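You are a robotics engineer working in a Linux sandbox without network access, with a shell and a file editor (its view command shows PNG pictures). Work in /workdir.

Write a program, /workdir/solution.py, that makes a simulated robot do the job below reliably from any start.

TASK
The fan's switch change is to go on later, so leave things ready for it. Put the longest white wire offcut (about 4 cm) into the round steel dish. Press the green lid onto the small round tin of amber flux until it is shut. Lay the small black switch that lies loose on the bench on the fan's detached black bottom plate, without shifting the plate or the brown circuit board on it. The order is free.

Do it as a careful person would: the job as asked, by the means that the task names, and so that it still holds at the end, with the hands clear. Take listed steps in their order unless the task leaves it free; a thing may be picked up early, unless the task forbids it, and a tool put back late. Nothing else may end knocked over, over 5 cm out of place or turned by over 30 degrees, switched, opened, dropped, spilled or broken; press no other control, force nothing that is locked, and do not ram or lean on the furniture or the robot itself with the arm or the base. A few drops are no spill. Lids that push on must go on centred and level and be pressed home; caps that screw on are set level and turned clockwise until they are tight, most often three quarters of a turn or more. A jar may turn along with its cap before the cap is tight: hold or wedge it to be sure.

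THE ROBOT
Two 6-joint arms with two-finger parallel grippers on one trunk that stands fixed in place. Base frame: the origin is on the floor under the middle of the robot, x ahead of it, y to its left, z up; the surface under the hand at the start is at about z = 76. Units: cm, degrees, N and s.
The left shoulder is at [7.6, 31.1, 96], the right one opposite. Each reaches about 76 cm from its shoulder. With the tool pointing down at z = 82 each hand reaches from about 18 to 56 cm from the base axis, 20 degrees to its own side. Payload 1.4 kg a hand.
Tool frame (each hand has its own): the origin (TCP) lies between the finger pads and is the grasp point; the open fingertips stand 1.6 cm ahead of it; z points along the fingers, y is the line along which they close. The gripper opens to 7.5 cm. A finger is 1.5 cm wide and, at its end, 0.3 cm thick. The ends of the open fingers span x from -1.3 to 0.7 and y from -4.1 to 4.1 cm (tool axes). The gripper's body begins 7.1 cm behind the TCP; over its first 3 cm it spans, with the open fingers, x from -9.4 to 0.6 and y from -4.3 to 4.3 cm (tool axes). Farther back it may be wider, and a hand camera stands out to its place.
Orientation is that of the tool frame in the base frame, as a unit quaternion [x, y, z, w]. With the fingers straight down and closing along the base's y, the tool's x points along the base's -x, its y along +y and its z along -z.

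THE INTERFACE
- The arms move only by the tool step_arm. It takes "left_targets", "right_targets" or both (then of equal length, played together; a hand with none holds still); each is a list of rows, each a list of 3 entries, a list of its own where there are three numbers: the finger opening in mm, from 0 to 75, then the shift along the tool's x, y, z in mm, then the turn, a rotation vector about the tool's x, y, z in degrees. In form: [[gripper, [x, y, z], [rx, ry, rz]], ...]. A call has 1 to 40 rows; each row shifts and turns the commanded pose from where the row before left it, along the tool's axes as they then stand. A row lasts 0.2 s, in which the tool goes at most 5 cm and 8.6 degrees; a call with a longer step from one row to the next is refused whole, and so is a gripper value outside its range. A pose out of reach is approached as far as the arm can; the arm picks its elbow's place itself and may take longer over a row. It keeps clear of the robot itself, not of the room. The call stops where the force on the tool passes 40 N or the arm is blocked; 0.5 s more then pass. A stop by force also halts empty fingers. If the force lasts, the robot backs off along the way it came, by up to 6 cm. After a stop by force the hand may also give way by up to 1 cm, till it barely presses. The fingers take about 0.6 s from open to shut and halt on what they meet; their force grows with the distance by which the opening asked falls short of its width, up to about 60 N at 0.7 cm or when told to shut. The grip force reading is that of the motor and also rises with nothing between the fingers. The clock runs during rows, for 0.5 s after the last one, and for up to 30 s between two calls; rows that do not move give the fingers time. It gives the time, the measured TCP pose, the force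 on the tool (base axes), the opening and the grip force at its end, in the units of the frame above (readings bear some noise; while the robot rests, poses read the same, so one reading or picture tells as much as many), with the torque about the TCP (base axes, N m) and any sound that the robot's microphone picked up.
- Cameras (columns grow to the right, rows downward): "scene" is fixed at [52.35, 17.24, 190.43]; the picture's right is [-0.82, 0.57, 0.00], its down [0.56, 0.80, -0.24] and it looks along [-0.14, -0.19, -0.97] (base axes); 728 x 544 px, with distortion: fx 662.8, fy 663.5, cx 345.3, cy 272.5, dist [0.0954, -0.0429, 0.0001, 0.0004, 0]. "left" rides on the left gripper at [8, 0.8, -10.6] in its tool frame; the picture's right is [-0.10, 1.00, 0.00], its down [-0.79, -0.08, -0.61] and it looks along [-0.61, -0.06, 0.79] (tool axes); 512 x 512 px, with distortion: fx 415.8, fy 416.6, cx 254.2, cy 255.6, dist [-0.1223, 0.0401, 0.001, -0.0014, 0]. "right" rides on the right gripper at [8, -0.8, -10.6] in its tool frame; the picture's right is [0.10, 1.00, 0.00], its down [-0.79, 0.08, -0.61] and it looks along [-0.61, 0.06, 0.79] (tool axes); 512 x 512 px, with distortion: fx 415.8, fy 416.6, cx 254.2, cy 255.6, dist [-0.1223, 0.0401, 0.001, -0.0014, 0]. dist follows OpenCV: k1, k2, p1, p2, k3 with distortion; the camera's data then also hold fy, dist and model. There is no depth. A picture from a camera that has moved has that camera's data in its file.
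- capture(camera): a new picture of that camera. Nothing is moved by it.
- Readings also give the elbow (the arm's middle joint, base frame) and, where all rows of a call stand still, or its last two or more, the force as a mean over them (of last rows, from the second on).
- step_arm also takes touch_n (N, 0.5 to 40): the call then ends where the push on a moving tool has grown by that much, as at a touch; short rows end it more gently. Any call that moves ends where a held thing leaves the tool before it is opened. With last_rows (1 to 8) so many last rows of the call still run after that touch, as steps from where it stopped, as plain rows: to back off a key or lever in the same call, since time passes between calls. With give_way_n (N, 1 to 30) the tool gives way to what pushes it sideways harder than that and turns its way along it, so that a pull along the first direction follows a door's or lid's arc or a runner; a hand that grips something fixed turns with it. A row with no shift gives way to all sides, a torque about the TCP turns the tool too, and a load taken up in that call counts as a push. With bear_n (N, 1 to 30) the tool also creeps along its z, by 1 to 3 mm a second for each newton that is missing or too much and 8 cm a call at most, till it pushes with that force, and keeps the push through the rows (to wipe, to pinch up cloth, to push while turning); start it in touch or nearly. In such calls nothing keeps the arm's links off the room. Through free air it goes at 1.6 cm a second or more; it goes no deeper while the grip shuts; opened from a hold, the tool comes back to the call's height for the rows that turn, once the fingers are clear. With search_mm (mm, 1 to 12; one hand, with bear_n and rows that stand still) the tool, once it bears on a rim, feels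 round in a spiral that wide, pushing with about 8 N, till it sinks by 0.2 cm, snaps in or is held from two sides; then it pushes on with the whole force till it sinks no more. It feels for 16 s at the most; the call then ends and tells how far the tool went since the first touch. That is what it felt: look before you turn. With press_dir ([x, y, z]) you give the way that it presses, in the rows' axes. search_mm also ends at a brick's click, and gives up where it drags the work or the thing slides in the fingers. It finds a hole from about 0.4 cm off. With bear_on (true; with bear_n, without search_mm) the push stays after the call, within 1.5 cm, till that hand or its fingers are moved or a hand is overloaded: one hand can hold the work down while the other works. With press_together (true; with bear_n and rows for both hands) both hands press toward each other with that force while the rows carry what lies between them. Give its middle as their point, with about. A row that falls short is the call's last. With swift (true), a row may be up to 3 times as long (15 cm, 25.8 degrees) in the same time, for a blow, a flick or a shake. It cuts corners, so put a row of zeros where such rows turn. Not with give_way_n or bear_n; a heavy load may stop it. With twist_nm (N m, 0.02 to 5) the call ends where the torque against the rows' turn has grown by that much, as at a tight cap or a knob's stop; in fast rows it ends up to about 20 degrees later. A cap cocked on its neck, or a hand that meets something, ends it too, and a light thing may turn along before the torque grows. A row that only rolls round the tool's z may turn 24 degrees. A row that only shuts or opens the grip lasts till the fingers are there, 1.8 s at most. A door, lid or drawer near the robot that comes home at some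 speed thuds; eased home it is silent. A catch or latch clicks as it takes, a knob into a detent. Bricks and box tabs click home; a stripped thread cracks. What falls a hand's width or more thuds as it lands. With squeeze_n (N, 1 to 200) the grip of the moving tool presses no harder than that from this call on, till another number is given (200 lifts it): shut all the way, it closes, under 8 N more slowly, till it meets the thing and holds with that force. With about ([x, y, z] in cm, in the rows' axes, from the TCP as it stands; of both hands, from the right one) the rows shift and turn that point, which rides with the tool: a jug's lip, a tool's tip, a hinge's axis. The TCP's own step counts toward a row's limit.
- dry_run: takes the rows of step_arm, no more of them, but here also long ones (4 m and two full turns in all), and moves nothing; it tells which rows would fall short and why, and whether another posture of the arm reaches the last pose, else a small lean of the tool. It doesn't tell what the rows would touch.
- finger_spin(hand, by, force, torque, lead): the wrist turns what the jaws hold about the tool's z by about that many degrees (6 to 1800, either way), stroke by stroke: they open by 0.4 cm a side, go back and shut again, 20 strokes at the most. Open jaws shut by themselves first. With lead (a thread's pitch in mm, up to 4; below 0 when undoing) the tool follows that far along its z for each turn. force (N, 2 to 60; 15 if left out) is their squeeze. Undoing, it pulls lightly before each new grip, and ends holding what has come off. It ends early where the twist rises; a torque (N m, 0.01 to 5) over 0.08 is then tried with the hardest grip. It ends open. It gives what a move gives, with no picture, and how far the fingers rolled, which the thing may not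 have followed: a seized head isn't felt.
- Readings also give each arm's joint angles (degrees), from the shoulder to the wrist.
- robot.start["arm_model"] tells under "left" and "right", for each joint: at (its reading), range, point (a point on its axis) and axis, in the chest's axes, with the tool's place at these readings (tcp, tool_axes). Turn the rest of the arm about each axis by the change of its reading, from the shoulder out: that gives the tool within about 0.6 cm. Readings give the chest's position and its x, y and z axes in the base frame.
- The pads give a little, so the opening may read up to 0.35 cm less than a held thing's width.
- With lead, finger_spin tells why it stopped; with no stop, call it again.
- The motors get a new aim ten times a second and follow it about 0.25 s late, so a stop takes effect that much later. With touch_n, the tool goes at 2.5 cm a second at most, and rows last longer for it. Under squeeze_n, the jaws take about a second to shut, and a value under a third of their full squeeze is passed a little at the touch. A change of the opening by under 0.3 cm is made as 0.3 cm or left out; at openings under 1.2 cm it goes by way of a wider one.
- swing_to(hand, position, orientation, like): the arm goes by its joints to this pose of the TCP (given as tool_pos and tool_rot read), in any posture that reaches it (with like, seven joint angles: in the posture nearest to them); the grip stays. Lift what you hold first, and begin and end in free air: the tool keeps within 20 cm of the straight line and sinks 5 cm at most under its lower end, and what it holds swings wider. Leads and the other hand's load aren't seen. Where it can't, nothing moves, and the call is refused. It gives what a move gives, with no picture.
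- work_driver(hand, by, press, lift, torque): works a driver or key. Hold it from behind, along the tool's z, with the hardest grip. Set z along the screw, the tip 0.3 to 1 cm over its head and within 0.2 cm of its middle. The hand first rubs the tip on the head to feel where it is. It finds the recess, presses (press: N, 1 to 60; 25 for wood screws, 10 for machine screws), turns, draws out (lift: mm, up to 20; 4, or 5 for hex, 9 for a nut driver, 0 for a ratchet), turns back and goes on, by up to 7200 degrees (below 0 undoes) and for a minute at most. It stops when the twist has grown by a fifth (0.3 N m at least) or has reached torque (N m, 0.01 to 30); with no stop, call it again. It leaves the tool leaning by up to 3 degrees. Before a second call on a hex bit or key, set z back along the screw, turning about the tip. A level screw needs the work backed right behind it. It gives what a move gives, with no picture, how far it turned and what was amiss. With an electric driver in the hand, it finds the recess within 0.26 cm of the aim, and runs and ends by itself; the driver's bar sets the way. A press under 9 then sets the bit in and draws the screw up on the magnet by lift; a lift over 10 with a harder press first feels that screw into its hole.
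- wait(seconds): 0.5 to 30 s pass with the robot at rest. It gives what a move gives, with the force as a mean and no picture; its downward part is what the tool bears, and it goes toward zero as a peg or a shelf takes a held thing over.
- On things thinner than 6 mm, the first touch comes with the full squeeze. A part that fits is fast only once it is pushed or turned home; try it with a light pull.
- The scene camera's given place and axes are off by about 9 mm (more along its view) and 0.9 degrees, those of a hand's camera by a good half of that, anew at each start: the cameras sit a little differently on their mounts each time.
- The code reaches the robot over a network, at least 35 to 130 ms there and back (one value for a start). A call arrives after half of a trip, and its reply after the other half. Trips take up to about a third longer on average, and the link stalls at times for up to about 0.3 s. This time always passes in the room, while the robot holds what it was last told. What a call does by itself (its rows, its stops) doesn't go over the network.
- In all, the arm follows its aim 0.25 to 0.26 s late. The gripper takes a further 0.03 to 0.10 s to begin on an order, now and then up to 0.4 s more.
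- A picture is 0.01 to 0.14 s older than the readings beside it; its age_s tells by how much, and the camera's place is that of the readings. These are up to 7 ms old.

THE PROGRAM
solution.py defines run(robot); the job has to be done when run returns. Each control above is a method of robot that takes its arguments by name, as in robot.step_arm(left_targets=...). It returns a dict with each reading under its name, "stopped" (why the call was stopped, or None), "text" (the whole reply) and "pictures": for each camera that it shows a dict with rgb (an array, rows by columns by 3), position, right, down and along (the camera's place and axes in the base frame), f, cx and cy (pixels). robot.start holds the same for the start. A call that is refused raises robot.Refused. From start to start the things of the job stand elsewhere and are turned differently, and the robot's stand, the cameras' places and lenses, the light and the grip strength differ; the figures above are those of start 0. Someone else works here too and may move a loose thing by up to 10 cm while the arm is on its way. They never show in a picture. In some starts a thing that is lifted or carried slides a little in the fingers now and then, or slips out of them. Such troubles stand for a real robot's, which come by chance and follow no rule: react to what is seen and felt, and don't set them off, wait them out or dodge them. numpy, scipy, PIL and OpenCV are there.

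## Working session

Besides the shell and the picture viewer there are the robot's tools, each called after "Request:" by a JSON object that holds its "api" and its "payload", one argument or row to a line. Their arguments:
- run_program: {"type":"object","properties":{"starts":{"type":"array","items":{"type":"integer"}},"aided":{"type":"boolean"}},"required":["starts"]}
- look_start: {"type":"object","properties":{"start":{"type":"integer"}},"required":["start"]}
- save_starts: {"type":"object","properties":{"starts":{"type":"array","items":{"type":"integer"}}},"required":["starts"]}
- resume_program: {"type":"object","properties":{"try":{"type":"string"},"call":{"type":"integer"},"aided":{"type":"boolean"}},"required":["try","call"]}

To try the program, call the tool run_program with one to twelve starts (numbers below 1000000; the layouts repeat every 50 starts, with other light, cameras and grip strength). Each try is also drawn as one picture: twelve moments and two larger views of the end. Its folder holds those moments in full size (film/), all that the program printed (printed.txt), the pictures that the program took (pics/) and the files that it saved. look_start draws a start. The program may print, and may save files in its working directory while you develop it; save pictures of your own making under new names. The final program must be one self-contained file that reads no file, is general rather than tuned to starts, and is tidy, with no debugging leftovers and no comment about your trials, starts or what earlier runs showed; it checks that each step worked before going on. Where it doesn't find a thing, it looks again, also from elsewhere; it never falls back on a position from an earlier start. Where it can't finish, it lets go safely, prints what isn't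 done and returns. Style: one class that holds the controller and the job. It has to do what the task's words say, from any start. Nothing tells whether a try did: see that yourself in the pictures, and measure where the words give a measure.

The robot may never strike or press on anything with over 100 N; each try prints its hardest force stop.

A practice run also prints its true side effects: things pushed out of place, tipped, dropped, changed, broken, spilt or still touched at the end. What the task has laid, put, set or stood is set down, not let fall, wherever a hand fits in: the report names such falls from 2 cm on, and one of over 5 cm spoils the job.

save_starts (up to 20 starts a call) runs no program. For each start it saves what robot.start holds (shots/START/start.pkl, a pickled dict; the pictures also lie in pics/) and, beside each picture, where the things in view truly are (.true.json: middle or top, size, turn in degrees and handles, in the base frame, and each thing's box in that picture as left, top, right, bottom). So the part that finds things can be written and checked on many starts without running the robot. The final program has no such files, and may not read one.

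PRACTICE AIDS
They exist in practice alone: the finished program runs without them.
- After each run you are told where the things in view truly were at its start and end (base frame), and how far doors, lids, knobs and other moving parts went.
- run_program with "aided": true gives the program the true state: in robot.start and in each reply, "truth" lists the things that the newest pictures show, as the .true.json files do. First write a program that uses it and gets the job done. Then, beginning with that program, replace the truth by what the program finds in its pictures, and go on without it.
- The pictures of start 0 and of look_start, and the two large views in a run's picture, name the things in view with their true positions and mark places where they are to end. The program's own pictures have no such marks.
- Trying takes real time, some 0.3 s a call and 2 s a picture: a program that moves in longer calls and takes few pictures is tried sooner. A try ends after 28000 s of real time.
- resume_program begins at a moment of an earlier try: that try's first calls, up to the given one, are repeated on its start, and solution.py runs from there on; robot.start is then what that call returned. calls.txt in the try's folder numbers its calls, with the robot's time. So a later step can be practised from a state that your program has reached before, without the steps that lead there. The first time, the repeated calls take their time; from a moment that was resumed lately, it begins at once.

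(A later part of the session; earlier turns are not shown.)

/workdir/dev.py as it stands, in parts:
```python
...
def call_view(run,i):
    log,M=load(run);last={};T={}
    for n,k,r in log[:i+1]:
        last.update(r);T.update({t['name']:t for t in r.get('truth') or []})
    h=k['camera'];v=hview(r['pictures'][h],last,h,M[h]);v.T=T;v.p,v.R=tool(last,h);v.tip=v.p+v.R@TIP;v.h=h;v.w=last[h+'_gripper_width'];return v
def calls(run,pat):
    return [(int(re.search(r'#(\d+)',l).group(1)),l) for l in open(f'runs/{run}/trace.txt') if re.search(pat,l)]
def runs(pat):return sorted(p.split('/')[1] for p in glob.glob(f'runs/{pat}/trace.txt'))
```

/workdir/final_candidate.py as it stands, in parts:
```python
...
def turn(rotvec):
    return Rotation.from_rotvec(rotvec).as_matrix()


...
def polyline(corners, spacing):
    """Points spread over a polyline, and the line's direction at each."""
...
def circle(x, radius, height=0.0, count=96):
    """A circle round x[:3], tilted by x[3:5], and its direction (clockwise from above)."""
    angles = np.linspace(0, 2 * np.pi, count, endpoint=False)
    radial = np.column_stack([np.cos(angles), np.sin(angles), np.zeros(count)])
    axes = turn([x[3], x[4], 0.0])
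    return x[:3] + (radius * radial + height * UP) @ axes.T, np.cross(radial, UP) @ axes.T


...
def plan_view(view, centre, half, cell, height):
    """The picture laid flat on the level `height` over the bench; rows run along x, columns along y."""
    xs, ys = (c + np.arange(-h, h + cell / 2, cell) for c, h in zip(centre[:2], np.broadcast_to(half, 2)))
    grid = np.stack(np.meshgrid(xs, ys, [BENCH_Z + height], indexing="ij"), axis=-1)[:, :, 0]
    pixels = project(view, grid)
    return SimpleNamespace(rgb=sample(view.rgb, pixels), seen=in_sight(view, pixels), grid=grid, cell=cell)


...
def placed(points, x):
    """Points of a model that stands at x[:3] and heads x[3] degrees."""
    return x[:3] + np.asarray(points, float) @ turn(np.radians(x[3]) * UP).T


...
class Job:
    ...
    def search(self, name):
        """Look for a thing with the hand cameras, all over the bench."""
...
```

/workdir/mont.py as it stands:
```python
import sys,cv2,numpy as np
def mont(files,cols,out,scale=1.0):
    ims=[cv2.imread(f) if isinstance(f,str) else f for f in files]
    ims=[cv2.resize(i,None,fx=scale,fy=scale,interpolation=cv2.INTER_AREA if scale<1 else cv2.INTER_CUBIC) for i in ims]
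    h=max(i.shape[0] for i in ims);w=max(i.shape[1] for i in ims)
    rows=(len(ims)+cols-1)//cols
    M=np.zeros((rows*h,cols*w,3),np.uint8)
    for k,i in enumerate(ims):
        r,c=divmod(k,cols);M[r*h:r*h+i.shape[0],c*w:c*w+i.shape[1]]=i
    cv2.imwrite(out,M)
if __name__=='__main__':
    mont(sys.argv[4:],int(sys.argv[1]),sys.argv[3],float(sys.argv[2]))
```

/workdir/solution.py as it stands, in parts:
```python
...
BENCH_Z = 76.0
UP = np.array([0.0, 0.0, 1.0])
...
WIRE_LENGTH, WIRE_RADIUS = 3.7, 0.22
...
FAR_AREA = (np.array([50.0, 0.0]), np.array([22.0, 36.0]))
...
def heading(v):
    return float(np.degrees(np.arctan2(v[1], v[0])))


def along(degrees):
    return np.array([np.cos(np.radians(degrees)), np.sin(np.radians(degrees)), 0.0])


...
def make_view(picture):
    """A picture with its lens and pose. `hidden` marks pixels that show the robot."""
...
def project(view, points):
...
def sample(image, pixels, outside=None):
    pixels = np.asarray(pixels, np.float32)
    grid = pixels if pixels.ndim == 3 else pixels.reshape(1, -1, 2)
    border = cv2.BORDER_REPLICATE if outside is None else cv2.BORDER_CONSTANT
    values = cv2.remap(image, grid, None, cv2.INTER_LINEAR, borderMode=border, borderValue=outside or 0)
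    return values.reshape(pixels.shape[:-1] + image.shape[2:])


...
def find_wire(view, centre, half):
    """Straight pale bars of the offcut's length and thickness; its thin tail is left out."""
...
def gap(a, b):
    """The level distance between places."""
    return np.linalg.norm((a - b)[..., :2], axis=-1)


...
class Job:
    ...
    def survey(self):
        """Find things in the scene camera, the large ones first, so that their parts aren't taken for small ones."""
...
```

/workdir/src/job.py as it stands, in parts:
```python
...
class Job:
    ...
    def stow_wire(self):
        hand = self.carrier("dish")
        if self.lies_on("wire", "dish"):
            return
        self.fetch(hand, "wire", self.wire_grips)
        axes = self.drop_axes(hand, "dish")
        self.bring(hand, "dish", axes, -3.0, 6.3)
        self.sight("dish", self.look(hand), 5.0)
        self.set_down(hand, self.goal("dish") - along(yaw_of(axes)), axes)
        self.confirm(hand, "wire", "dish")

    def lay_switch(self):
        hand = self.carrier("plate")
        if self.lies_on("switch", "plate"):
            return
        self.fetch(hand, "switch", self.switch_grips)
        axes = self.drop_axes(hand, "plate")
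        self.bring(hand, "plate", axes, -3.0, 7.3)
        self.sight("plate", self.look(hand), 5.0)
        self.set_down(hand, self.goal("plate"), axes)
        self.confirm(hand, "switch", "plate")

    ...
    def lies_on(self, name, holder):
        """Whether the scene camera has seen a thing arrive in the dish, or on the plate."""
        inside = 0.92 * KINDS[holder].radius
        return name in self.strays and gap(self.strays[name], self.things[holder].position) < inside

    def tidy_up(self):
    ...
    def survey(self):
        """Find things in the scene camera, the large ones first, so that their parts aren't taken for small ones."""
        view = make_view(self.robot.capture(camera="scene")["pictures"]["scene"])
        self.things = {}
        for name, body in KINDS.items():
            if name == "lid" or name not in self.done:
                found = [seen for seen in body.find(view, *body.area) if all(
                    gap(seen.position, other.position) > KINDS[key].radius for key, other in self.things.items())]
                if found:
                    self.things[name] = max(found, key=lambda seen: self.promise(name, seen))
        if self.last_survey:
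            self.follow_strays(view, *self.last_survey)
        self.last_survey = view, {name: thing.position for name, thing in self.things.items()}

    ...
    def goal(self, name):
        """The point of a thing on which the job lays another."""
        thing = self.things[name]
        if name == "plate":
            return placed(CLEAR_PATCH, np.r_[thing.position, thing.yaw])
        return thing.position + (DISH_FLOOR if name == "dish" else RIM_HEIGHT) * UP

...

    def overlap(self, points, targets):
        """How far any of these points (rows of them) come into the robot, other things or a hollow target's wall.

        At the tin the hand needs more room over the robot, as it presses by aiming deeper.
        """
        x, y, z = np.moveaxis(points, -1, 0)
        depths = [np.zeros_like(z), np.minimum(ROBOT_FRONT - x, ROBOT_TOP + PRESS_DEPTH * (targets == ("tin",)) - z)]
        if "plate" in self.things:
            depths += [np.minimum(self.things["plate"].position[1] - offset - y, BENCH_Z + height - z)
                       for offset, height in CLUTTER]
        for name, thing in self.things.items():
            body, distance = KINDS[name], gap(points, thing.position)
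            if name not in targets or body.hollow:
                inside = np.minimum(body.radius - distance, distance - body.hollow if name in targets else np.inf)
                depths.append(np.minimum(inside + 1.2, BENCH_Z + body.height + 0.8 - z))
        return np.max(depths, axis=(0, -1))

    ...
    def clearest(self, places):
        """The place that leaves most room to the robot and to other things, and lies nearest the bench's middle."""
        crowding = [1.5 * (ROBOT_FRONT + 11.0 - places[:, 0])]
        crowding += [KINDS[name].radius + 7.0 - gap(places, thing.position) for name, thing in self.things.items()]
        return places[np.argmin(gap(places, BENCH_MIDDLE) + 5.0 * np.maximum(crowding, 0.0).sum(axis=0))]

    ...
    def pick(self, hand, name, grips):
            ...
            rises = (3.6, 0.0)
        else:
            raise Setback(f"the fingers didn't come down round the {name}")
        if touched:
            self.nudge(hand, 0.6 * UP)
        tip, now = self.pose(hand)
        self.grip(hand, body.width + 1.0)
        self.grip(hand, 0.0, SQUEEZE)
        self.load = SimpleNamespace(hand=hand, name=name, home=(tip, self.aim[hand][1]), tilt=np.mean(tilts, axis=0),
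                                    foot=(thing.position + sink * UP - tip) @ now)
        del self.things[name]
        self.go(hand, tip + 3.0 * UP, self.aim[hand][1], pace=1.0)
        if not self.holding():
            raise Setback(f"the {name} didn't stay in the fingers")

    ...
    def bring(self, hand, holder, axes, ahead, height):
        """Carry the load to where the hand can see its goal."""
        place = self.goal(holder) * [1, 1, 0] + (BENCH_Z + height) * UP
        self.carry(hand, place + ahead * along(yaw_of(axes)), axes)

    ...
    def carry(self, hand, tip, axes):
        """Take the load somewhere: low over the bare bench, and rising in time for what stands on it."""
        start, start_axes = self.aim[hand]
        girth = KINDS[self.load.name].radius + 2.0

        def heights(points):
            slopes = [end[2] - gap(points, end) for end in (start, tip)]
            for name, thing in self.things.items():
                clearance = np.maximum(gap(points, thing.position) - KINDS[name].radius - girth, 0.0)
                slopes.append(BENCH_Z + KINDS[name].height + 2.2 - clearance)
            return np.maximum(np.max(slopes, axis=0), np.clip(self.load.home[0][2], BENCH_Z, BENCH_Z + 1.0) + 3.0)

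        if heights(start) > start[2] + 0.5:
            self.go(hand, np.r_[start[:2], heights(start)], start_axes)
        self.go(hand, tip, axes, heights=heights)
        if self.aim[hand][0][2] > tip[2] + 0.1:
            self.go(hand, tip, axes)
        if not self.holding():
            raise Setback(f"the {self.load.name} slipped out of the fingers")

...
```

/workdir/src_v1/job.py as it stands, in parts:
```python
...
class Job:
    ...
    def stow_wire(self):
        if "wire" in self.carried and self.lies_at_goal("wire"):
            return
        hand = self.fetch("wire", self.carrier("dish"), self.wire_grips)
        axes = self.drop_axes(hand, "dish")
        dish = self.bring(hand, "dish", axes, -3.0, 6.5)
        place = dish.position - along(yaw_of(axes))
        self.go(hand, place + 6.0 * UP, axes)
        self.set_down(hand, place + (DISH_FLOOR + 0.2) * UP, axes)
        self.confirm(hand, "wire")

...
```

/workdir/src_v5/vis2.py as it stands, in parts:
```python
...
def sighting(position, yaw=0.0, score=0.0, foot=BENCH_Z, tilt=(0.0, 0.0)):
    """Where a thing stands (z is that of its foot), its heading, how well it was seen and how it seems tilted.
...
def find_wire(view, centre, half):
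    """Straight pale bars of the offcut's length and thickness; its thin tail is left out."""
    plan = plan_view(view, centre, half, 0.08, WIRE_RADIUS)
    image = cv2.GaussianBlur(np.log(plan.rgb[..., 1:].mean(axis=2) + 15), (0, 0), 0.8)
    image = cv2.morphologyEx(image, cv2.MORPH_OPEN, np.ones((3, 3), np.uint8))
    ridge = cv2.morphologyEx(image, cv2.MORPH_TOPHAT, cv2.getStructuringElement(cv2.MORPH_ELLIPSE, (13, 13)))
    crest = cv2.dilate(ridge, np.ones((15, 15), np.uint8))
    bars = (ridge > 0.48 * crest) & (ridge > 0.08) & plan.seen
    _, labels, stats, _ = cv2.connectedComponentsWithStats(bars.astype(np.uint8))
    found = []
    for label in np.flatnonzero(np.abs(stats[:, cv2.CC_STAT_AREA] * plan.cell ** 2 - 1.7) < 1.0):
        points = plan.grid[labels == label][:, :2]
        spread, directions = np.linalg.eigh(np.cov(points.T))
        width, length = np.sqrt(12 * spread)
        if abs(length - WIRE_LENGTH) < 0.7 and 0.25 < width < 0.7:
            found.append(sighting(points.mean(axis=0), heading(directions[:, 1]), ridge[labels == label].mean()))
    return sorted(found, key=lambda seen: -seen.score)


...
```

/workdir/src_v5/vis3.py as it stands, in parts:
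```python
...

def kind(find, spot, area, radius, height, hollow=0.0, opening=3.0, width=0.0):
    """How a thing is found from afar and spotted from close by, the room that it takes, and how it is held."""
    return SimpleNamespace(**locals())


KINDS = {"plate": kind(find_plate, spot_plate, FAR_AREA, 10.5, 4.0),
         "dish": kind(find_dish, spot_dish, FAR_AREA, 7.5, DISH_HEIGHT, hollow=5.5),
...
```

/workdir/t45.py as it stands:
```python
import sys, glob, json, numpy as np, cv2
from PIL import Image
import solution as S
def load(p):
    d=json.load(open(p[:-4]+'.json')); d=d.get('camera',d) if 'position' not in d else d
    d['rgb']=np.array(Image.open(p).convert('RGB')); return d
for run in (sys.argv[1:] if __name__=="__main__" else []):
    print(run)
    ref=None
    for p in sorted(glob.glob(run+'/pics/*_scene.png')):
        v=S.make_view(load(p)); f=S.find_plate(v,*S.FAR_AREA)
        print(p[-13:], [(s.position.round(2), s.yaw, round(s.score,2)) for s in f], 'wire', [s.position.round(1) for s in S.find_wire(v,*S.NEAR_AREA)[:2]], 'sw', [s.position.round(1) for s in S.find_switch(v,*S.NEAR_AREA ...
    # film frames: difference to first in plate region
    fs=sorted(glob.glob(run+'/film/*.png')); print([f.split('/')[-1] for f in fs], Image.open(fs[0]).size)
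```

Request:
{"api": "save_starts", "payload": {
  "starts": [1080,1081,1082,1083,1084,1085,1086,1087,1088,1089,1090,1091,1092,1093,1094,1095,1096,1097,1098,1099]
}}

```text
shots/1080: start.pkl, pics/000_scene.true.json, pics/000_right.true.json, pics/000_left.true.json
shots/1081: start.pkl, pics/000_scene.true.json, pics/000_right.true.json, pics/000_left.true.json
shots/1082: start.pkl, pics/000_scene.true.json, pics/000_right.true.json, pics/000_left.true.json
shots/1083: start.pkl, pics/000_scene.true.json, pics/000_right.true.json, pics/000_left.true.json
shots/1084: start.pkl, pics/000_scene.true.json, pics/000_right.true.json, pics/000_left.true.json
shots/1085: start.pkl, pics/000_scene.true.json, pics/000_right.true.json, pics/000_left.true.json
shots/1086: start.pkl, pics/000_scene.true.json, pics/000_right.true.json, pics/000_left.true.json
shots/1087: start.pkl, pics/000_scene.true.json, pics/000_right.true.json, pics/000_left.true.json
shots/1088: start.pkl, pics/000_scene.true.json, pics/000_right.true.json, pics/000_left.true.json
shots/1089: start.pkl, pics/000_scene.true.json, pics/000_right.true.json, pics/000_left.true.json
shots/1090: start.pkl, pics/000_scene.true.json, pics/000_right.true.json, pics/000_left.true.json
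shots/1091: start.pkl, pics/000_scene.true.json, pics/000_right.true.json, pics/000_left.true.json
shots/1092: start.pkl, pics/000_scene.true.json, pics/000_right.true.json, pics/000_left.true.json
shots/1093: start.pkl, pics/000_scene.true.json, pics/000_right.true.json, pics/000_left.true.json
shots/1094: start.pkl, pics/000_scene.true.json, pics/000_right.true.json, pics/000_left.true.json
shots/1095: start.pkl, pics/000_scene.true.json, pics/000_right.true.json, pics/000_left.true.json
shots/1096: start.pkl, pics/000_scene.true.json, pics/000_right.true.json, pics/000_left.true.json
shots/1097: start.pkl, pics/000_scene.true.json, pics/000_right.true.json, pics/000_left.true.json
shots/1098: start.pkl, pics/000_scene.true.json, pics/000_right.true.json, pics/000_left.true.json
shots/1099: start.pkl, pics/000_scene.true.json, pics/000_right.true.json, pics/000_left.true.json
```

```bash
cd /workdir && nproc && cat > t48.py <<'EOF'
import sys, glob, json, pickle, numpy as np
from multiprocessing import Pool
import cv2; cv2.setNumThreads(1)
import solution as S
from t45 import load
N={'wire':'white wire offcut','lid':'flux tin lid','tin':'flux tin','switch':'new power switch','dish':'screw dish','plate':'fan bottom plate'}
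def truth(s):
    T={}
    for k in (s,s%50,s%50+1000,s%50+1050):
        for f in glob.glob(f'shots/{k}/pics/*.true.json'):
            for t in json.load(open(f))['things']: T.setdefault(t['name'],t)
    return T
class R:
    def __init__(s,pic): s.pic=pic
    def capture(s,camera): return {'pictures':{'scene':s.pic}}
def cases():
    C=[(int(d.split('/')[1]),d+'/pics/000_scene.png') for d in glob.glob('shots/*')]; seen=set()
    for run in sorted(glob.glob('runs/0*')):
        s=int(run.split('start')[1]); p=sorted(glob.glob(run+'/pics/*_scene.png'))
        if len(p)>1 and int(p[1].split('/')[-1][:3])<=6 and s not in seen and int(run[5:8])>8 and int(run[5:8]) not in(25,26): seen.add(s); C.append((s,p[1]))
    return sorted(C)
def one(c):
    s,p=c; T=truth(s); j=object.__new__(S.Job); j.robot=R(load(p)); j.done=set(); j.misses={n:[] for n in S.KINDS}; j.last_survey=None; j.strays={}; j.plate_at_start=None
    j.survey(); out=[]
    vis=None
    if p.startswith('shots'): vis={t['name'] for t in json.load(open(p[:-4]+'.true.json'))['things']}
    for n,k in N.items():
        if vis is not None and k not in vis: continue
        tr=np.array(T[k]['centre']); th=j.things.get(n)
        if th is None or S.gap(th.position,tr)>4.0: out.append((n,p,None if th is None else (th.position[:2].round(1).tolist(),round(th.score,2)),tr[:2].tolist()))
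    return out
if __name__=='__main__':
    C=cases()
    with Pool() as P: Rr=P.map(one,C)
    bad=sorted(sum(Rr,[])); print(len(C),'pictures',len(bad),'wrong')
    for b in bad: print(*b)
EOF
time python3 t48.py
```

```text
2
238 pictures 61 wrong
dish runs/023_start112/pics/004_scene.png ([52.4, 18.2], 0.65) [55.0, 22.0]
dish runs/023_start157/pics/004_scene.png ([56.4, 25.8], 0.76) [55.0, 22.0]
dish shots/1082/pics/000_scene.png ([56.8, 30.8], 0.84) [55.0, 27.0]
lid runs/023_start112/pics/004_scene.png ([34.8, -22.4], 0.41) [36.4, -18.1]
lid shots/1063/pics/000_scene.png None [32.4, -20.1]
lid shots/1078/pics/000_scene.png ([58.8, 9.4], 0.11) [31.7, -11.3]
lid shots/1082/pics/000_scene.png ([31.2, -0.2], 0.26) [28.7, -3.7]
lid shots/3/pics/000_scene.png ([30.6, -7.0], 0.15) [26.4, -7.2]
lid shots/9/pics/000_scene.png ([31.8, -7.8], 0.42) [30.7, -11.7]
plate runs/010_start9/pics/003_scene.png ([61.4, -12.5], 1.03) [60.4, -16.4]
plate runs/023_start157/pics/004_scene.png ([62.0, -7.7], 0.93) [60.4, -11.4]
plate shots/1082/pics/000_scene.png ([62.3, -2.6], 0.88) [60.4, -6.4]
plate shots/9/pics/000_scene.png ([61.4, -12.5], 1.04) [60.4, -16.4]
switch runs/010_start9/pics/003_scene.png ([46.1, -25.2], 0.14) [44.6, -29.5]
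switch runs/013_start19/pics/003_scene.png ([24.2, 11.0], 0.13) [40.2, -23.1]
switch runs/015_start27/pics/004_scene.png ([23.9, -17.2], 0.08) [35.6, -8.7]
switch runs/018_start53/pics/004_scene.png ([47.5, -25.0], 0.14) [37.1, -9.4]
switch runs/018_start65/pics/004_scene.png ([23.8, 12.9], 0.13) [33.7, -18.6]
switch runs/023_start112/pics/004_scene.png ([38.2, -27.6], 0.14) [40.1, -23.9]
switch shots/10/pics/000_scene.png ([26.0, -21.3], 0.07) [36.7, -6.3]
switch shots/1004/pics/000_scene.png ([31.9, 29.6], 0.09) [30.4, -4.3]
switch shots/1006/pics/000_scene.png ([41.3, -13.9], 0.12) [36.6, -6.7]
switch shots/1007/pics/000_scene.png ([31.9, -23.4], 0.1) [43.4, -24.7]
switch shots/1010/pics/000_scene.png ([31.7, -8.2], 0.13) [36.7, -6.3]
switch shots/1015/pics/000_scene.png ([24.2, -0.6], 0.12) [33.7, -18.6]
switch shots/1019/pics/000_scene.png ([27.2, -15.6], 0.12) [40.2, -23.1]
switch shots/1027/pics/000_scene.png ([25.9, 4.2], 0.13) [35.6, -8.7]
switch shots/1035/pics/000_scene.png ([36.5, -21.1], 0.1) [43.0, -4.8]
switch shots/1044/pics/000_scene.png ([33.2, -12.9], 0.13) [37.1, -14.2]
switch shots/1048/pics/000_scene.png ([47.6, -14.8], 0.1) [32.9, -12.3]
switch shots/1055/pics/000_scene.png ([53.2, -27.0], 0.14) [48.0, -18.7]
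switch shots/1065/pics/000_scene.png ([31.1, 3.3], 0.09) [33.7, -18.6]
switch shots/1076/pics/000_scene.png ([37.3, -22.0], 0.12) [37.3, -16.3]
switch shots/1083/pics/000_scene.png ([33.1, -5.8], 0.06) [27.6, -15.6]
switch shots/19/pics/000_scene.png ([24.2, 10.7], 0.13) [40.2, -23.1]
switch shots/195/pics/000_scene.png ([25.4, 8.0], 0.14) [36.0, -2.2]
switch shots/23/pics/000_scene.png ([21.8, 19.1], 0.09) [39.3, -12.0]
switch shots/26/pics/000_scene.png ([40.7, -20.2], 0.08) [37.3, -16.3]
switch shots/36/pics/000_scene.png ([24.5, 9.0], 0.14) [34.0, -17.2]
switch shots/37/pics/000_scene.png ([37.0, -15.6], 0.08) [36.4, -22.9]
switch shots/39/pics/000_scene.png ([25.3, -15.3], 0.14) [44.2, 2.4]
switch shots/4/pics/000_scene.png ([47.5, -26.4], 0.1) [30.4, -4.3]
switch shots/9/pics/000_scene.png ([50.5, -27.7], 0.05) [44.6, -29.5]
tin runs/023_start112/pics/004_scene.png ([21.4, 9.6], 1.0) [23.6, 13.6]
tin shots/1/pics/000_scene.png None [27.7, -2.1]
tin shots/1003/pics/000_scene.png ([25.4, -28.4], 0.63) [32.0, 21.2]
tin shots/1007/pics/000_scene.png ([24.4, -35.6], 0.52) [22.8, 9.6]
tin shots/1030/pics/000_scene.png ([51.4, 34.2], 0.53) [35.6, 19.3]
tin shots/1072/pics/000_scene.png ([27.8, -33.4], 0.45) [31.9, 12.9]
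tin shots/1082/pics/000_scene.png ([36.0, 11.4], 0.88) [34.1, 7.8]
tin shots/22/pics/000_scene.png ([27.4, -35.0], 0.45) [31.9, 12.9]
tin shots/39/pics/000_scene.png ([28.6, -31.2], 0.46) [26.9, 24.4]
wire runs/023_start112/pics/004_scene.png ([42.4, -2.3], 0.52) [44.4, 1.7]
wire runs/028_start45/pics/004_scene.png ([48.0, -11.7], 0.43) [48.4, 6.1]
wire shots/1006/pics/000_scene.png ([50.6, -4.0], 0.38) [44.6, 23.9]
wire shots/1047/pics/000_scene.png ([22.6, -34.2], 0.11) [38.4, 18.8]
wire shots/1058/pics/000_scene.png ([55.8, -38.2], 0.15) [37.9, 16.5]
wire shots/1082/pics/000_scene.png ([44.4, 31.6], 0.68) [42.8, 27.8]
wire shots/195/pics/000_scene.png ([48.3, -10.1], 0.46) [48.4, 6.1]
wire shots/295/pics/000_scene.png ([48.5, -10.4], 0.39) [48.4, 6.1]
wire shots/95/pics/000_scene.png ([27.3, 21.3], 0.29) [48.4, 6.1]
real	2m57.857s
user	5m42.585s
sys	0m5.565s
```

```bash
cd /workdir && cat > t49.py <<'EOF'
import sys, glob, json, pickle, numpy as np, re
from multiprocessing import Pool
import cv2; cv2.setNumThreads(1)
import solution as S
from t45 import load
from t48 import truth, cases
def ends(view, seen):
    image=cv2.GaussianBlur(np.log(view.rgb[...,1:].mean(axis=2)+15),(0,0),0.5)
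    mid=seen.position+S.WIRE_RADIUS*S.UP; a=S.along(seen.yaw)
    f=lambda ts: S.sample(image,S.project(view,mid+np.outer(ts,a)))
    bar=np.median(f(np.linspace(-1.2,1.2,9)))
    out=[bar-f(s*np.linspace(2.3,3.2,6)).min() for s in(1,-1)]
    out2=[bar-np.median(f(s*np.linspace(2.3,3.2,6))) for s in(1,-1)]
    return round(float(min(out)),2), round(float(min(out2)),2)
def one(c):
    s,p=c; v=S.make_view(load(p)); tr=np.array(truth(s)['white wire offcut']['centre'])
    return [(S.gap(f.position,tr)<5, round(f.score,2), *ends(v,f), f.position[:2].round(1).tolist(), p) for f in S.find_wire(v,*S.NEAR_AREA)]
if __name__=='__main__':
    with Pool() as P: R=sum(P.map(one,cases()),[])
    pickle.dump(R,open('v/ends.pkl','wb'))
    T=[r for r in R if r[0]]; F=[r for r in R if not r[0]]
    print(len(T),'true; lowest ends'); [print(*r[1:]) for r in sorted(T,key=lambda r:r[3])[:14]]
    print('lowest score'); [print(*r[1:]) for r in sorted(T,key=lambda r:r[1])[:6]]
    print(len(F),'false; top score'); [print(*r[1:]) for r in sorted(F,key=lambda r:-r[1])[:30]]
EOF
time python3 t49.py
```

```text
240 true; lowest ends
0.59 0.33 -0.05 [51.4, 10.6] shots/1019/pics/000_scene.png
0.61 0.38 -0.02 [51.2, 12.1] shots/1069/pics/000_scene.png
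0.61 0.33 0.01 [51.5, 13.2] runs/013_start19/pics/003_scene.png
0.6 0.36 0.01 [51.5, 13.2] shots/19/pics/000_scene.png
0.69 0.24 0.02 [50.0, 14.4] runs/027_start69/pics/004_scene.png
0.56 0.71 0.02 [32.0, 19.3] shots/1048/pics/000_scene.png
0.13 0.09 0.07 [50.1, 3.6] runs/013_start16/pics/003_scene.png
0.13 0.08 0.07 [50.1, 3.6] shots/16/pics/000_scene.png
0.24 0.27 0.18 [42.0, 19.2] shots/29/pics/000_scene.png
0.26 0.29 0.26 [51.2, 25.2] runs/021_start55/pics/004_scene.png
0.12 0.68 0.34 [37.8, 0.5] shots/1004/pics/000_scene.png
0.33 0.49 0.45 [48.6, 5.7] shots/1095/pics/000_scene.png
0.25 0.51 0.49 [47.9, 6.1] shots/95/pics/000_scene.png
0.33 0.53 0.49 [50.4, 5.8] shots/1045/pics/000_scene.png
lowest score
0.12 0.68 0.34 [37.8, 0.5] shots/1004/pics/000_scene.png
0.13 0.09 0.07 [50.1, 3.6] runs/013_start16/pics/003_scene.png
0.13 0.08 0.07 [50.1, 3.6] shots/16/pics/000_scene.png
0.24 0.27 0.18 [42.0, 19.2] shots/29/pics/000_scene.png
0.25 0.51 0.49 [47.9, 6.1] shots/95/pics/000_scene.png
0.26 0.29 0.26 [51.2, 25.2] runs/021_start55/pics/004_scene.png
976 false; top score
0.8 0.39 0.15 [48.9, -39.1] runs/009_start0/pics/003_scene.png
0.79 0.37 0.19 [46.8, -39.2] runs/009_start8/pics/004_scene.png
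0.78 0.35 0.14 [48.9, -39.1] shots/0/pics/000_scene.png
0.78 0.43 0.2 [47.7, -39.2] runs/010_start9/pics/003_scene.png
0.78 0.39 0.19 [45.5, -39.1] runs/027_start71/pics/004_scene.png
0.77 0.37 0.19 [46.4, -39.0] shots/1054/pics/000_scene.png
0.76 0.4 0.19 [46.8, -39.2] shots/8/pics/000_scene.png
0.76 0.34 0.2 [48.0, -39.1] runs/027_start64/pics/004_scene.png
0.76 0.33 0.13 [46.1, -39.0] runs/023_start70/pics/003_scene.png
0.74 0.43 0.16 [44.7, -39.4] runs/014_start20/pics/004_scene.png
0.74 0.19 0.08 [45.0, -39.2] runs/018_start54/pics/004_scene.png
0.74 0.3 0.09 [46.1, -39.3] shots/1097/pics/000_scene.png
0.73 0.36 0.18 [44.2, -39.1] shots/18/pics/000_scene.png
0.73 0.5 0.2 [44.7, -39.4] shots/20/pics/000_scene.png
0.73 0.4 0.18 [47.5, -39.3] runs/021_start57/pics/004_scene.png
0.73 0.44 0.29 [47.7, -38.7] shots/1066/pics/000_scene.png
0.73 0.42 0.21 [46.5, -39.2] shots/1099/pics/000_scene.png
0.72 0.29 0.16 [44.2, -39.1] runs/013_start18/pics/003_scene.png
0.72 -0.05 -0.07 [57.3, -39.9] shots/1033/pics/000_scene.png
0.71 0.39 0.18 [48.0, -39.3] shots/1052/pics/000_scene.png
0.69 0.37 0.22 [46.9, -39.2] shots/1021/pics/000_scene.png
0.66 0.23 0.15 [45.2, -39.1] shots/25/pics/000_scene.png
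0.66 0.99 0.72 [52.8, -31.5] shots/1023/pics/000_scene.png
0.66 -0.1 -0.11 [47.3, -8.2] shots/1087/pics/000_scene.png
0.64 0.18 0.1 [45.2, -39.1] runs/014_start25/pics/004_scene.png
0.64 0.31 0.12 [46.7, -39.1] runs/023_start66/pics/004_scene.png
0.64 0.28 0.16 [47.3, -39.1] shots/1070/pics/000_scene.png
0.63 0.22 0.14 [46.4, -39.1] runs/028_start41/pics/004_scene.png
0.62 -0.19 -0.22 [55.9, -39.9] shots/25/pics/000_scene.png
0.62 0.37 -0.05 [57.6, -38.4] shots/1040/pics/000_scene.png
real	0m17.591s
user	0m30.685s
sys	0m3.306s
```

```bash
cd /workdir && python3 - <<'EOF'
import pickle,numpy as np,re,solution as S
from t48 import truth
R=pickle.load(open('v/ends.pkl','rb'))
def prom(r):
    m,h=S.NEAR_AREA; return r[1]*np.exp(-np.linalg.norm(np.maximum(np.abs(np.array(r[4])-m)-0.75*h,0))/6)
TT={}
def pl(r):
    s=int(re.search(r'(?:shots/|start)(\d+)',r[5])[1])%50
    if s not in TT: TT[s]=truth(s)
    c=np.array(TT[s]['fan bottom plate']['centre']); q=(np.r_[r[4],76]-c)@S.turn(np.radians(22)*S.UP); return round(np.linalg.norm(q[:2],ord=4)-10.2,1)
F=[r for r in R if not r[0] and pl(r)>-1.5]
for r in sorted(F,key=lambda r:-prom(r))[:40]: print(round(prom(r),2),'plate',pl(r),*r[1:])
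print('true nearest plate')
for s in range(50):
    T=truth(s); c=np.array(T['fan bottom plate']['centre'])
    for n in('white wire offcut','new power switch','flux tin lid','flux tin'):
        q=(np.array(T[n]['centre'])-c)@S.turn(np.radians(22)*S.UP); d=np.linalg.norm(q[:2],ord=4)-10.2
        if d<6.5: print(s,n,round(d,1),end='; ')
EOF
```

```text
0.66 plate 2.6 0.66 -0.1 -0.11 [47.3, -8.2] shots/1087/pics/000_scene.png
0.51 plate 12.1 0.66 0.99 0.72 [52.8, -31.5] shots/1023/pics/000_scene.png
0.48 plate -0.3 0.48 -0.02 -0.05 [49.4, -9.8] runs/016_start33/pics/004_scene.png
0.48 plate 1.7 0.48 -0.01 -0.03 [47.5, -10.8] runs/027_start71/pics/004_scene.png
0.48 plate 26.0 0.48 0.23 0.21 [24.6, -0.7] shots/1069/pics/000_scene.png
0.47 plate -0.3 0.47 -0.03 -0.05 [49.4, -9.8] shots/33/pics/000_scene.png
0.47 plate 0.2 0.47 -0.01 -0.02 [49.2, -11.1] runs/028_start47/pics/004_scene.png
0.47 plate 27.7 0.47 -0.37 -0.41 [48.5, 24.7] shots/1020/pics/000_scene.png
0.47 plate 1.1 0.47 0.53 0.45 [47.9, -6.5] shots/1057/pics/000_scene.png
0.46 plate 19.0 0.46 0.67 0.57 [35.5, -27.7] shots/21/pics/000_scene.png
0.46 plate 0.2 0.46 -0.01 -0.02 [49.2, -11.1] shots/47/pics/000_scene.png
0.46 plate 0.7 0.46 -0.03 -0.05 [48.3, -10.1] shots/195/pics/000_scene.png
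0.46 plate -1.1 0.46 0.02 0.0 [50.3, -10.0] shots/1001/pics/000_scene.png
0.46 plate 23.5 0.46 0.62 0.53 [34.4, 14.1] shots/1066/pics/000_scene.png
0.45 plate 0.0 0.45 -0.06 -0.08 [49.2, -5.5] runs/021_start60/pics/004_scene.png
0.45 plate 0.5 0.45 -0.01 -0.03 [48.5, -14.8] runs/027_start63/pics/004_scene.png
0.45 plate -0.5 0.45 -0.02 -0.03 [49.5, -9.3] runs/021_start80/pics/004_scene.png
0.45 plate -0.0 0.45 -0.02 -0.04 [49.0, -9.5] shots/1071/pics/000_scene.png
0.45 plate 0.1 0.45 -0.02 -0.05 [48.9, -4.9] shots/1085/pics/000_scene.png
0.44 plate 0.7 0.44 -0.04 -0.05 [48.7, -11.4] runs/021_start57/pics/004_scene.png
0.44 plate -0.1 0.44 0.02 0.0 [49.0, -8.1] runs/023_start68/pics/003_scene.png
0.44 plate 1.1 0.44 -0.01 -0.02 [47.7, -3.9] shots/1023/pics/000_scene.png
0.44 plate 2.7 0.44 -0.03 -0.04 [51.1, -14.6] shots/1034/pics/000_scene.png
0.44 plate 3.2 0.44 0.01 0.0 [45.4, -14.0] shots/1044/pics/000_scene.png
0.44 plate -0.8 0.44 -0.01 -0.02 [49.9, -7.7] shots/1061/pics/000_scene.png
0.44 plate -0.8 0.44 -0.0 -0.03 [50.7, -1.1] shots/1082/pics/000_scene.png
0.44 plate 2.4 0.44 0.01 -0.04 [47.0, -6.7] shots/1089/pics/000_scene.png
0.44 plate 2.1 0.44 -0.03 -0.05 [47.7, -7.7] shots/1090/pics/000_scene.png
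0.44 plate 0.3 0.44 -0.0 -0.01 [48.8, -10.0] shots/1091/pics/000_scene.png
0.44 plate 0.6 0.44 0.03 0.02 [48.6, -10.6] shots/1097/pics/000_scene.png
0.43 plate 0.2 0.43 -0.01 -0.01 [53.7, -8.7] runs/013_start19/pics/003_scene.png
0.43 plate 1.5 0.43 -0.03 -0.05 [48.0, -11.7] runs/028_start45/pics/004_scene.png
0.43 plate 2.1 0.43 -0.03 -0.05 [47.1, -5.9] runs/028_start48/pics/004_scene.png
0.43 plate 2.1 0.43 -0.03 -0.06 [47.1, -5.9] shots/48/pics/000_scene.png
0.43 plate 0.0 0.43 -0.01 -0.02 [49.0, -9.6] runs/021_start58/pics/004_scene.png
0.43 plate 0.8 0.43 0.0 -0.02 [48.7, -16.5] shots/1009/pics/000_scene.png
0.43 plate 10.0 0.43 0.83 0.77 [38.5, -10.5] shots/1020/pics/000_scene.png
0.43 plate 0.6 0.43 -0.01 -0.01 [48.2, -3.5] shots/1040/pics/000_scene.png
0.43 plate 1.4 0.43 -0.05 -0.05 [47.9, -11.1] shots/1043/pics/000_scene.png
0.43 plate 0.4 0.43 0.0 -0.01 [48.8, -10.7] shots/1054/pics/000_scene.png
true nearest plate
0 new power switch 5.6; 13 new power switch 4.8; 16 new power switch 5.9; 21 flux tin 6.5; 33 white wire offcut 5.8; 34 new power switch 6.0; 35 new power switch 5.6; 39 new power switch 5.4; 46 new power switch 5.6; 
```

```bash
cd /workdir && python3 - <<'EOF'
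def rep(p,a,b):
    s=open(p).read(); assert s.count(a)==1,(p,a,s.count(a)); open(p,'w').write(s.replace(a,b))
# wire: two ends
rep('src/vis2.py','''    """Straight pale bars of the offcut's length and thickness; its thin tail is left out."""''',
'''    """Straight pale bars of the offcut's length and thickness; its thin tail is left out.

    A bar has to end at both ends, unlike a narrow strip of pale ground.
    """''')
rep('src/vis2.py','''        points = plan.grid[labels == label][:, :2]
        spread, directions = np.linalg.eigh(np.cov(points.T))
        width, length = np.sqrt(12 * spread)
        if abs(length - WIRE_LENGTH) < 0.7 and 0.25 < width < 0.7:
            found.append(sighting(points.mean(axis=0), heading(directions[:, 1]), ridge[labels == label].mean()))
''','''        bar = labels == label
        points = plan.grid[bar][:, :2]
        middle, (spread, directions) = points.mean(axis=0), np.linalg.eigh(np.cov(points.T))
        width, length = np.sqrt(12 * spread)
        if abs(length - WIRE_LENGTH) < 0.7 and 0.25 < width < 0.7:
            beyond = np.outer(length / 2 + np.arange(0.0, 1.3, plan.cell), directions[:, 1])
            cells = (middle + np.array([beyond, -beyond]) - plan.grid[0, 0, :2]) / plan.cell
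            ends = np.median(image[bar]) - sample(image, cells[..., ::-1]).min(axis=1)
            found.append(sighting(middle, heading(directions[:, 1]), min(ridge[bar].mean(), 2.5 * ends.min())))
''')
EOF
./build.sh && cat > t50.py <<'EOF'
import sys, glob, pickle, numpy as np, re, importlib.util
from multiprocessing import Pool
import cv2; cv2.setNumThreads(1)
import solution as S, final_candidate as O
from t45 import load
from t48 import truth, cases
import dev
def one(c):
    s,p=c; v=S.make_view(load(p)); tr=np.array(truth(s)['white wire offcut']['centre'])
    new=S.find_wire(v,*S.NEAR_AREA)
    return [(S.gap(f.position,tr)<5, round(f.score,2), round(max(n.score for n in new if S.gap(n.position,f.position)<.01),2), f.position[:2].round(1).tolist(), p) for f in O.find_wire(v,*S.NEAR_AREA)]
def hand(run):
    out=[]
    for i,l in dev.calls(run,r'sight wire view 7.00 -> \['):
        pos=np.array([float(x) for x in re.search(r'-> \[([^\]]*)\]',l)[1].split()])
        try: v=dev.call_view(run,i)
        except Exception as e: continue
        new=S.find_wire(v,pos,5)
        out+=[(round(f.score,2), round(max(n.score for n in new if S.gap(n.position,f.position)<.01),2),run,i) for f in O.find_wire(v,pos,5) if S.gap(f.position,pos)<1]
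    return out
if __name__=='__main__':
    with Pool() as P: R=sum(P.map(one,cases()),[]); H=sum(P.map(hand,[r for r in dev.runs('0*') if int(r[:3])>=13]),[])
    T=[r for r in R if r[0]]; print('scene true, changed:',[r[1:] for r in T if r[2]<r[1]-.01])
    m,h=S.NEAR_AREA; prom=lambda r:r[2]*np.exp(-np.linalg.norm(np.maximum(np.abs(np.array(r[3])-m)-0.75*h,0))/6)
    print('false in parked pictures'); [print(round(prom(r),2),*r[1:]) for r in sorted([r for r in R if not r[0] and 'runs' in r[4]],key=lambda r:-prom(r))[:8]]
    print(len(H),'hand; changed',[r for r in H if r[1]<r[0]-.01],'lowest',sorted(H,key=lambda r:r[1])[:4])
    v=S.make_view(load('runs/028_start45/pics/008_left.png')); print([[(f.position.round(1),round(f.score,2)) for f in M.find_wire(v,np.array([48,-11.7,76]),9)] for M in (O,S)])
EOF
time python3 t50.py
```

```text
scene true, changed: []
false in parked pictures
0.42 0.42 0.42 [30.0, 21.1] runs/021_start55/pics/004_scene.png
0.31 0.31 0.31 [31.9, -19.8] runs/027_start63/pics/004_scene.png
0.3 0.3 0.3 [27.8, -14.5] runs/021_start80/pics/004_scene.png
0.29 0.29 0.29 [26.4, -16.7] runs/013_start14/pics/004_scene.png
0.29 0.29 0.29 [26.7, -6.1] runs/018_start37/pics/004_scene.png
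0.28 0.28 0.28 [35.5, -19.5] runs/009_start0/pics/003_scene.png
0.28 0.28 0.28 [28.0, -3.2] runs/015_start29/pics/004_scene.png
0.28 0.28 0.28 [41.3, -19.5] runs/016_start33/pics/004_scene.png
41 hand; changed [(0.62, 0.31, '024_start19', 6)] lowest [(0.62, 0.31, '024_start19', 6), (0.54, 0.54, '021_start58', 6), (0.57, 0.57, '021_start80', 6), (0.57, 0.57, '027_start61', 6)]
[[(array([ 49.1, -10.5,  76. ]), 0.42)], [(array([ 49.1, -10.5,  76. ]), -0.26)]]
real	0m30.821s
user	0m46.317s
sys	0m8.951s
```

```bash
cd /workdir && python3 - <<'EOF'
import dev, numpy as np, cv2, solution as S, re
ims=[]
for run in ['024_start19','027_start69','013_start19','013_start16','027_start74']:
    for i,l in dev.calls(run,r'sight wire view 7.00 -> \[')[:1]:
        pos=np.array([float(x) for x in re.search(r'-> \[([^\]]*)\]',l)[1].split()])
        v=dev.call_view(run,i); p=S.plan_view(v,pos,4,0.03,0.22); ims.append(p.rgb[...,::-1].clip(0,255).astype(np.uint8))
        print(run,i,[(f.position.round(1),round(f.score,2)) for f in S.find_wire(v,pos,5)])
cv2.imwrite('v/w19.png',np.hstack([im[:267,:267] for im in ims]))
EOF
```

```text
024_start19 6 [(array([52., 12., 76.]), 0.31)]
027_start69 6 [(array([51.8, 12.1, 76. ]), 0.66)]
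027_start74 6 [(array([50.1,  4. , 76. ]), 0.68)]
```

View /workdir/v/w19.png

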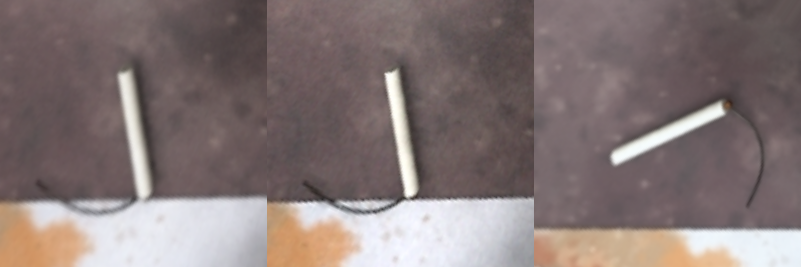

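```bash
cd /workdir && python3 - <<'EOF'
def rep(p,a,b):
    s=open(p).read(); assert s.count(a)==1,(p,a,s.count(a)); open(p,'w').write(s.replace(a,b))
rep('src/vis2.py','''            found.append(sighting(middle, heading(directions[:, 1]), min(ridge[bar].mean(), 2.5 * ends.min())))
''','''            score = ridge[bar].mean() * np.clip(ends.min() / 0.1, 0.2, 1.0)
            found.append(sighting(middle, heading(directions[:, 1]), score))
''')
rep('src/vis3.py','''def kind(find, spot, area, radius, height, hollow=0.0, opening=3.0, width=0.0):
    """How a thing is found from afar and spotted from close by, the room that it takes, and how it is held."""
    return SimpleNamespace(**locals())


KINDS = {"plate": kind(find_plate, spot_plate, FAR_AREA, 10.5, 4.0),''','''def kind(find, spot, area, radius, height, norm=2, care=1.0, hollow=0.0, opening=3.0, width=0.0):
    """How a thing is found from afar and spotted from close by, the room that it takes, and how it is held.

    Its outline lies at `radius` by that `norm` (4 for a rounded square); `care` is how much brushing it counts.
    """
    return SimpleNamespace(**locals())


KINDS = {"plate": kind(find_plate, spot_plate, FAR_AREA, 10.2, 5.0, norm=4, care=3.0),''')
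J='src/job.py'
rep(J,'''        inside = 0.92 * KINDS[holder].radius
        return name in self.strays and gap(self.strays[name], self.things[holder].position) < inside
''','''        return name in self.strays and self.clearance(holder, self.strays[name]) < -0.6
''')
rep(J,'''                found = [seen for seen in body.find(view, *body.area) if all(
                    gap(seen.position, other.position) > KINDS[key].radius for key, other in self.things.items())]
''','''                found = [seen for seen in body.find(view, *body.area)
                         if all(self.clearance(other, seen.position) > 0.0 for other in self.things)]
''')
rep(J,'''    def overlap(self, points, targets):''','''    def clearance(self, name, points):
        """The level distance of points from a thing's outline; below 0 within it."""
        thing, body = self.things[name], KINDS[name]
        local = (points - thing.position) @ turn(np.radians(thing.yaw) * UP)
        return np.linalg.norm(local[..., :2], ord=body.norm, axis=-1) - body.radius

    def overlap(self, points, targets):''')
rep(J,'''        for name, thing in self.things.items():
            body, distance = KINDS[name], gap(points, thing.position)
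            if name not in targets or body.hollow:
                inside = np.minimum(body.radius - distance, distance - body.hollow if name in targets else np.inf)
                depths.append(np.minimum(inside + 1.2, BENCH_Z + body.height + 0.8 - z))
''','''        for name in self.things:
            body, inside = KINDS[name], -self.clearance(name, points)
            if name in targets:
                inside = np.minimum(inside, body.radius - inside - body.hollow if body.hollow else -np.inf)
            depths.append(body.care * np.minimum(inside + 1.2, BENCH_Z + body.height + 0.8 - z))
''')
rep(J,'''        crowding += [KINDS[name].radius + 7.0 - gap(places, thing.position) for name, thing in self.things.items()]
''','''        crowding += [7.0 - self.clearance(name, places) for name in self.things]
''')
rep(J,'''        self.load = SimpleNamespace(hand=hand, name=name, home=(tip, self.aim[hand][1]), tilt=np.mean(tilts, axis=0),
                                    foot=(thing.position + sink * UP - tip) @ now)
''','''        self.load = SimpleNamespace(hand=hand, name=name, home=(tip, self.aim[hand][1]), tilt=np.mean(tilts, axis=0),
                                    foot=(thing.position + sink * UP - tip) @ now, ground=BENCH_Z + np.clip(sink, 0, 2))
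''')
rep(J,'''        place = self.goal(holder) * [1, 1, 0] + (BENCH_Z + height) * UP
''','''        place = self.goal(holder) * [1, 1, 0] + (self.load.ground + height) * UP
''')
rep(J,'''        """Take the load somewhere: low over the bare bench, and rising in time for what stands on it."""
''','''        """Take the load somewhere: low over the bare bench, and rising in time for what stands on it.

        Heights count from where this hand felt the bench.
        """
''')
rep(J,'''            for name, thing in self.things.items():
                clearance = np.maximum(gap(points, thing.position) - KINDS[name].radius - girth, 0.0)
                slopes.append(BENCH_Z + KINDS[name].height + 2.2 - clearance)
            return np.maximum(np.max(slopes, axis=0), np.clip(self.load.home[0][2], BENCH_Z, BENCH_Z + 1.0) + 3.0)
''','''            for name in self.things:
                room = np.maximum(self.clearance(name, points) - girth, 0.0)
                slopes.append(self.load.ground + KINDS[name].height + 2.4 - room)
            return np.maximum(np.max(slopes, axis=0), self.load.ground + 3.0)
''')
rep(J,'self.bring(hand, "dish", axes, -3.0, 6.3)','self.bring(hand, "dish", axes, -3.0, 6.5)')
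rep(J,'self.bring(hand, "plate", axes, -3.0, 7.3)','self.bring(hand, "plate", axes, -3.0, 7.4)')
EOF
./build.sh && awk 'length>120' solution.py; python3 t50.py; grep -n "\.height\|\.radius" src/job.py
```

```text
scene true, changed: [(0.13, 0.08, [50.1, 3.6], 'runs/013_start16/pics/003_scene.png'), (0.13, 0.1, [50.1, 3.6], 'shots/16/pics/000_scene.png')]
false in parked pictures
0.42 0.42 0.42 [30.0, 21.1] runs/021_start55/pics/004_scene.png
0.31 0.31 0.31 [31.9, -19.8] runs/027_start63/pics/004_scene.png
0.3 0.3 0.3 [27.8, -14.5] runs/021_start80/pics/004_scene.png
0.29 0.29 0.29 [26.4, -16.7] runs/013_start14/pics/004_scene.png
0.29 0.29 0.29 [26.7, -6.1] runs/018_start37/pics/004_scene.png
0.28 0.28 0.28 [35.5, -19.5] runs/009_start0/pics/003_scene.png
0.28 0.28 0.28 [28.0, -3.2] runs/015_start29/pics/004_scene.png
0.28 0.28 0.28 [41.3, -19.5] runs/016_start33/pics/004_scene.png
41 hand; changed [] lowest [(0.54, 0.54, '021_start58', 6), (0.57, 0.57, '021_start80', 6), (0.57, 0.57, '027_start61', 6), (0.58, 0.58, '027_start67', 6)]
[[(array([ 49.1, -10.5,  76. ]), 0.42)], [(array([ 49.1, -10.5,  76. ]), 0.08)]]
282:        return np.linalg.norm(local[..., :2], ord=body.norm, axis=-1) - body.radius
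297:                inside = np.minimum(inside, body.radius - inside - body.hollow if body.hollow else -np.inf)
298:            depths.append(body.care * np.minimum(inside + 1.2, BENCH_Z + body.height + 0.8 - z))
398:        thing, top = self.things[name], KINDS[name].height * UP
431:                self.go(hand, thing.position + (sink + body.height + 0.9) * UP + rise * slant(axes), level @ axes)
535:        top = lid.position + KINDS["lid"].height * UP - axes @ [0.3, 0.0, 0.0]
664:        girth = KINDS[self.load.name].radius + 2.0
670:                slopes.append(self.load.ground + KINDS[name].height + 2.4 - room)
```

```bash
cd /workdir && python3 - <<'EOF'
import dev, numpy as np, cv2, solution as S, re
ims=[]
for run in ['029_start42','027_start64']:
    i,l=dev.calls(run,r'sight plate view')[0]
    m=re.search(r'-> \[([^\]]*)\] y(\S+)',l); x=np.r_[[float(a) for a in m[1].split()],float(m[2])]
    v=dev.call_view(run,i); im=(255*(v.rgb[...,::-1]/255)**0.6).astype(np.uint8); im=cv2.resize(im,None,fx=1.5,fy=1.5,interpolation=cv2.INTER_CUBIC)
    def line(P,c):
        u=S.project(v,S.placed(S.polyline(P,0.15)[0],x))
        for a in u: cv2.circle(im,(int(a[0]*1.5),int(a[1]*1.5)),1,c,-1)
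    line(S.PLATE_OUTLINE,(0,0,255)); line(S.HOUSING_CORNER,(0,255,0))
    ims.append(im[:520]); print(run,i,x, (v.place-x[:3])@S.turn(np.radians(x[3])*S.UP))
cv2.imwrite('v/pl.png',np.hstack(ims))
EOF
```

```text
029_start42 88 [65.95 -4.56 77.5  24.  ] [-17.98   4.17  10.74]
027_start64 92 [ 60.88 -10.46  76.75  18.  ] [-17.67   2.82  13.6 ]
```

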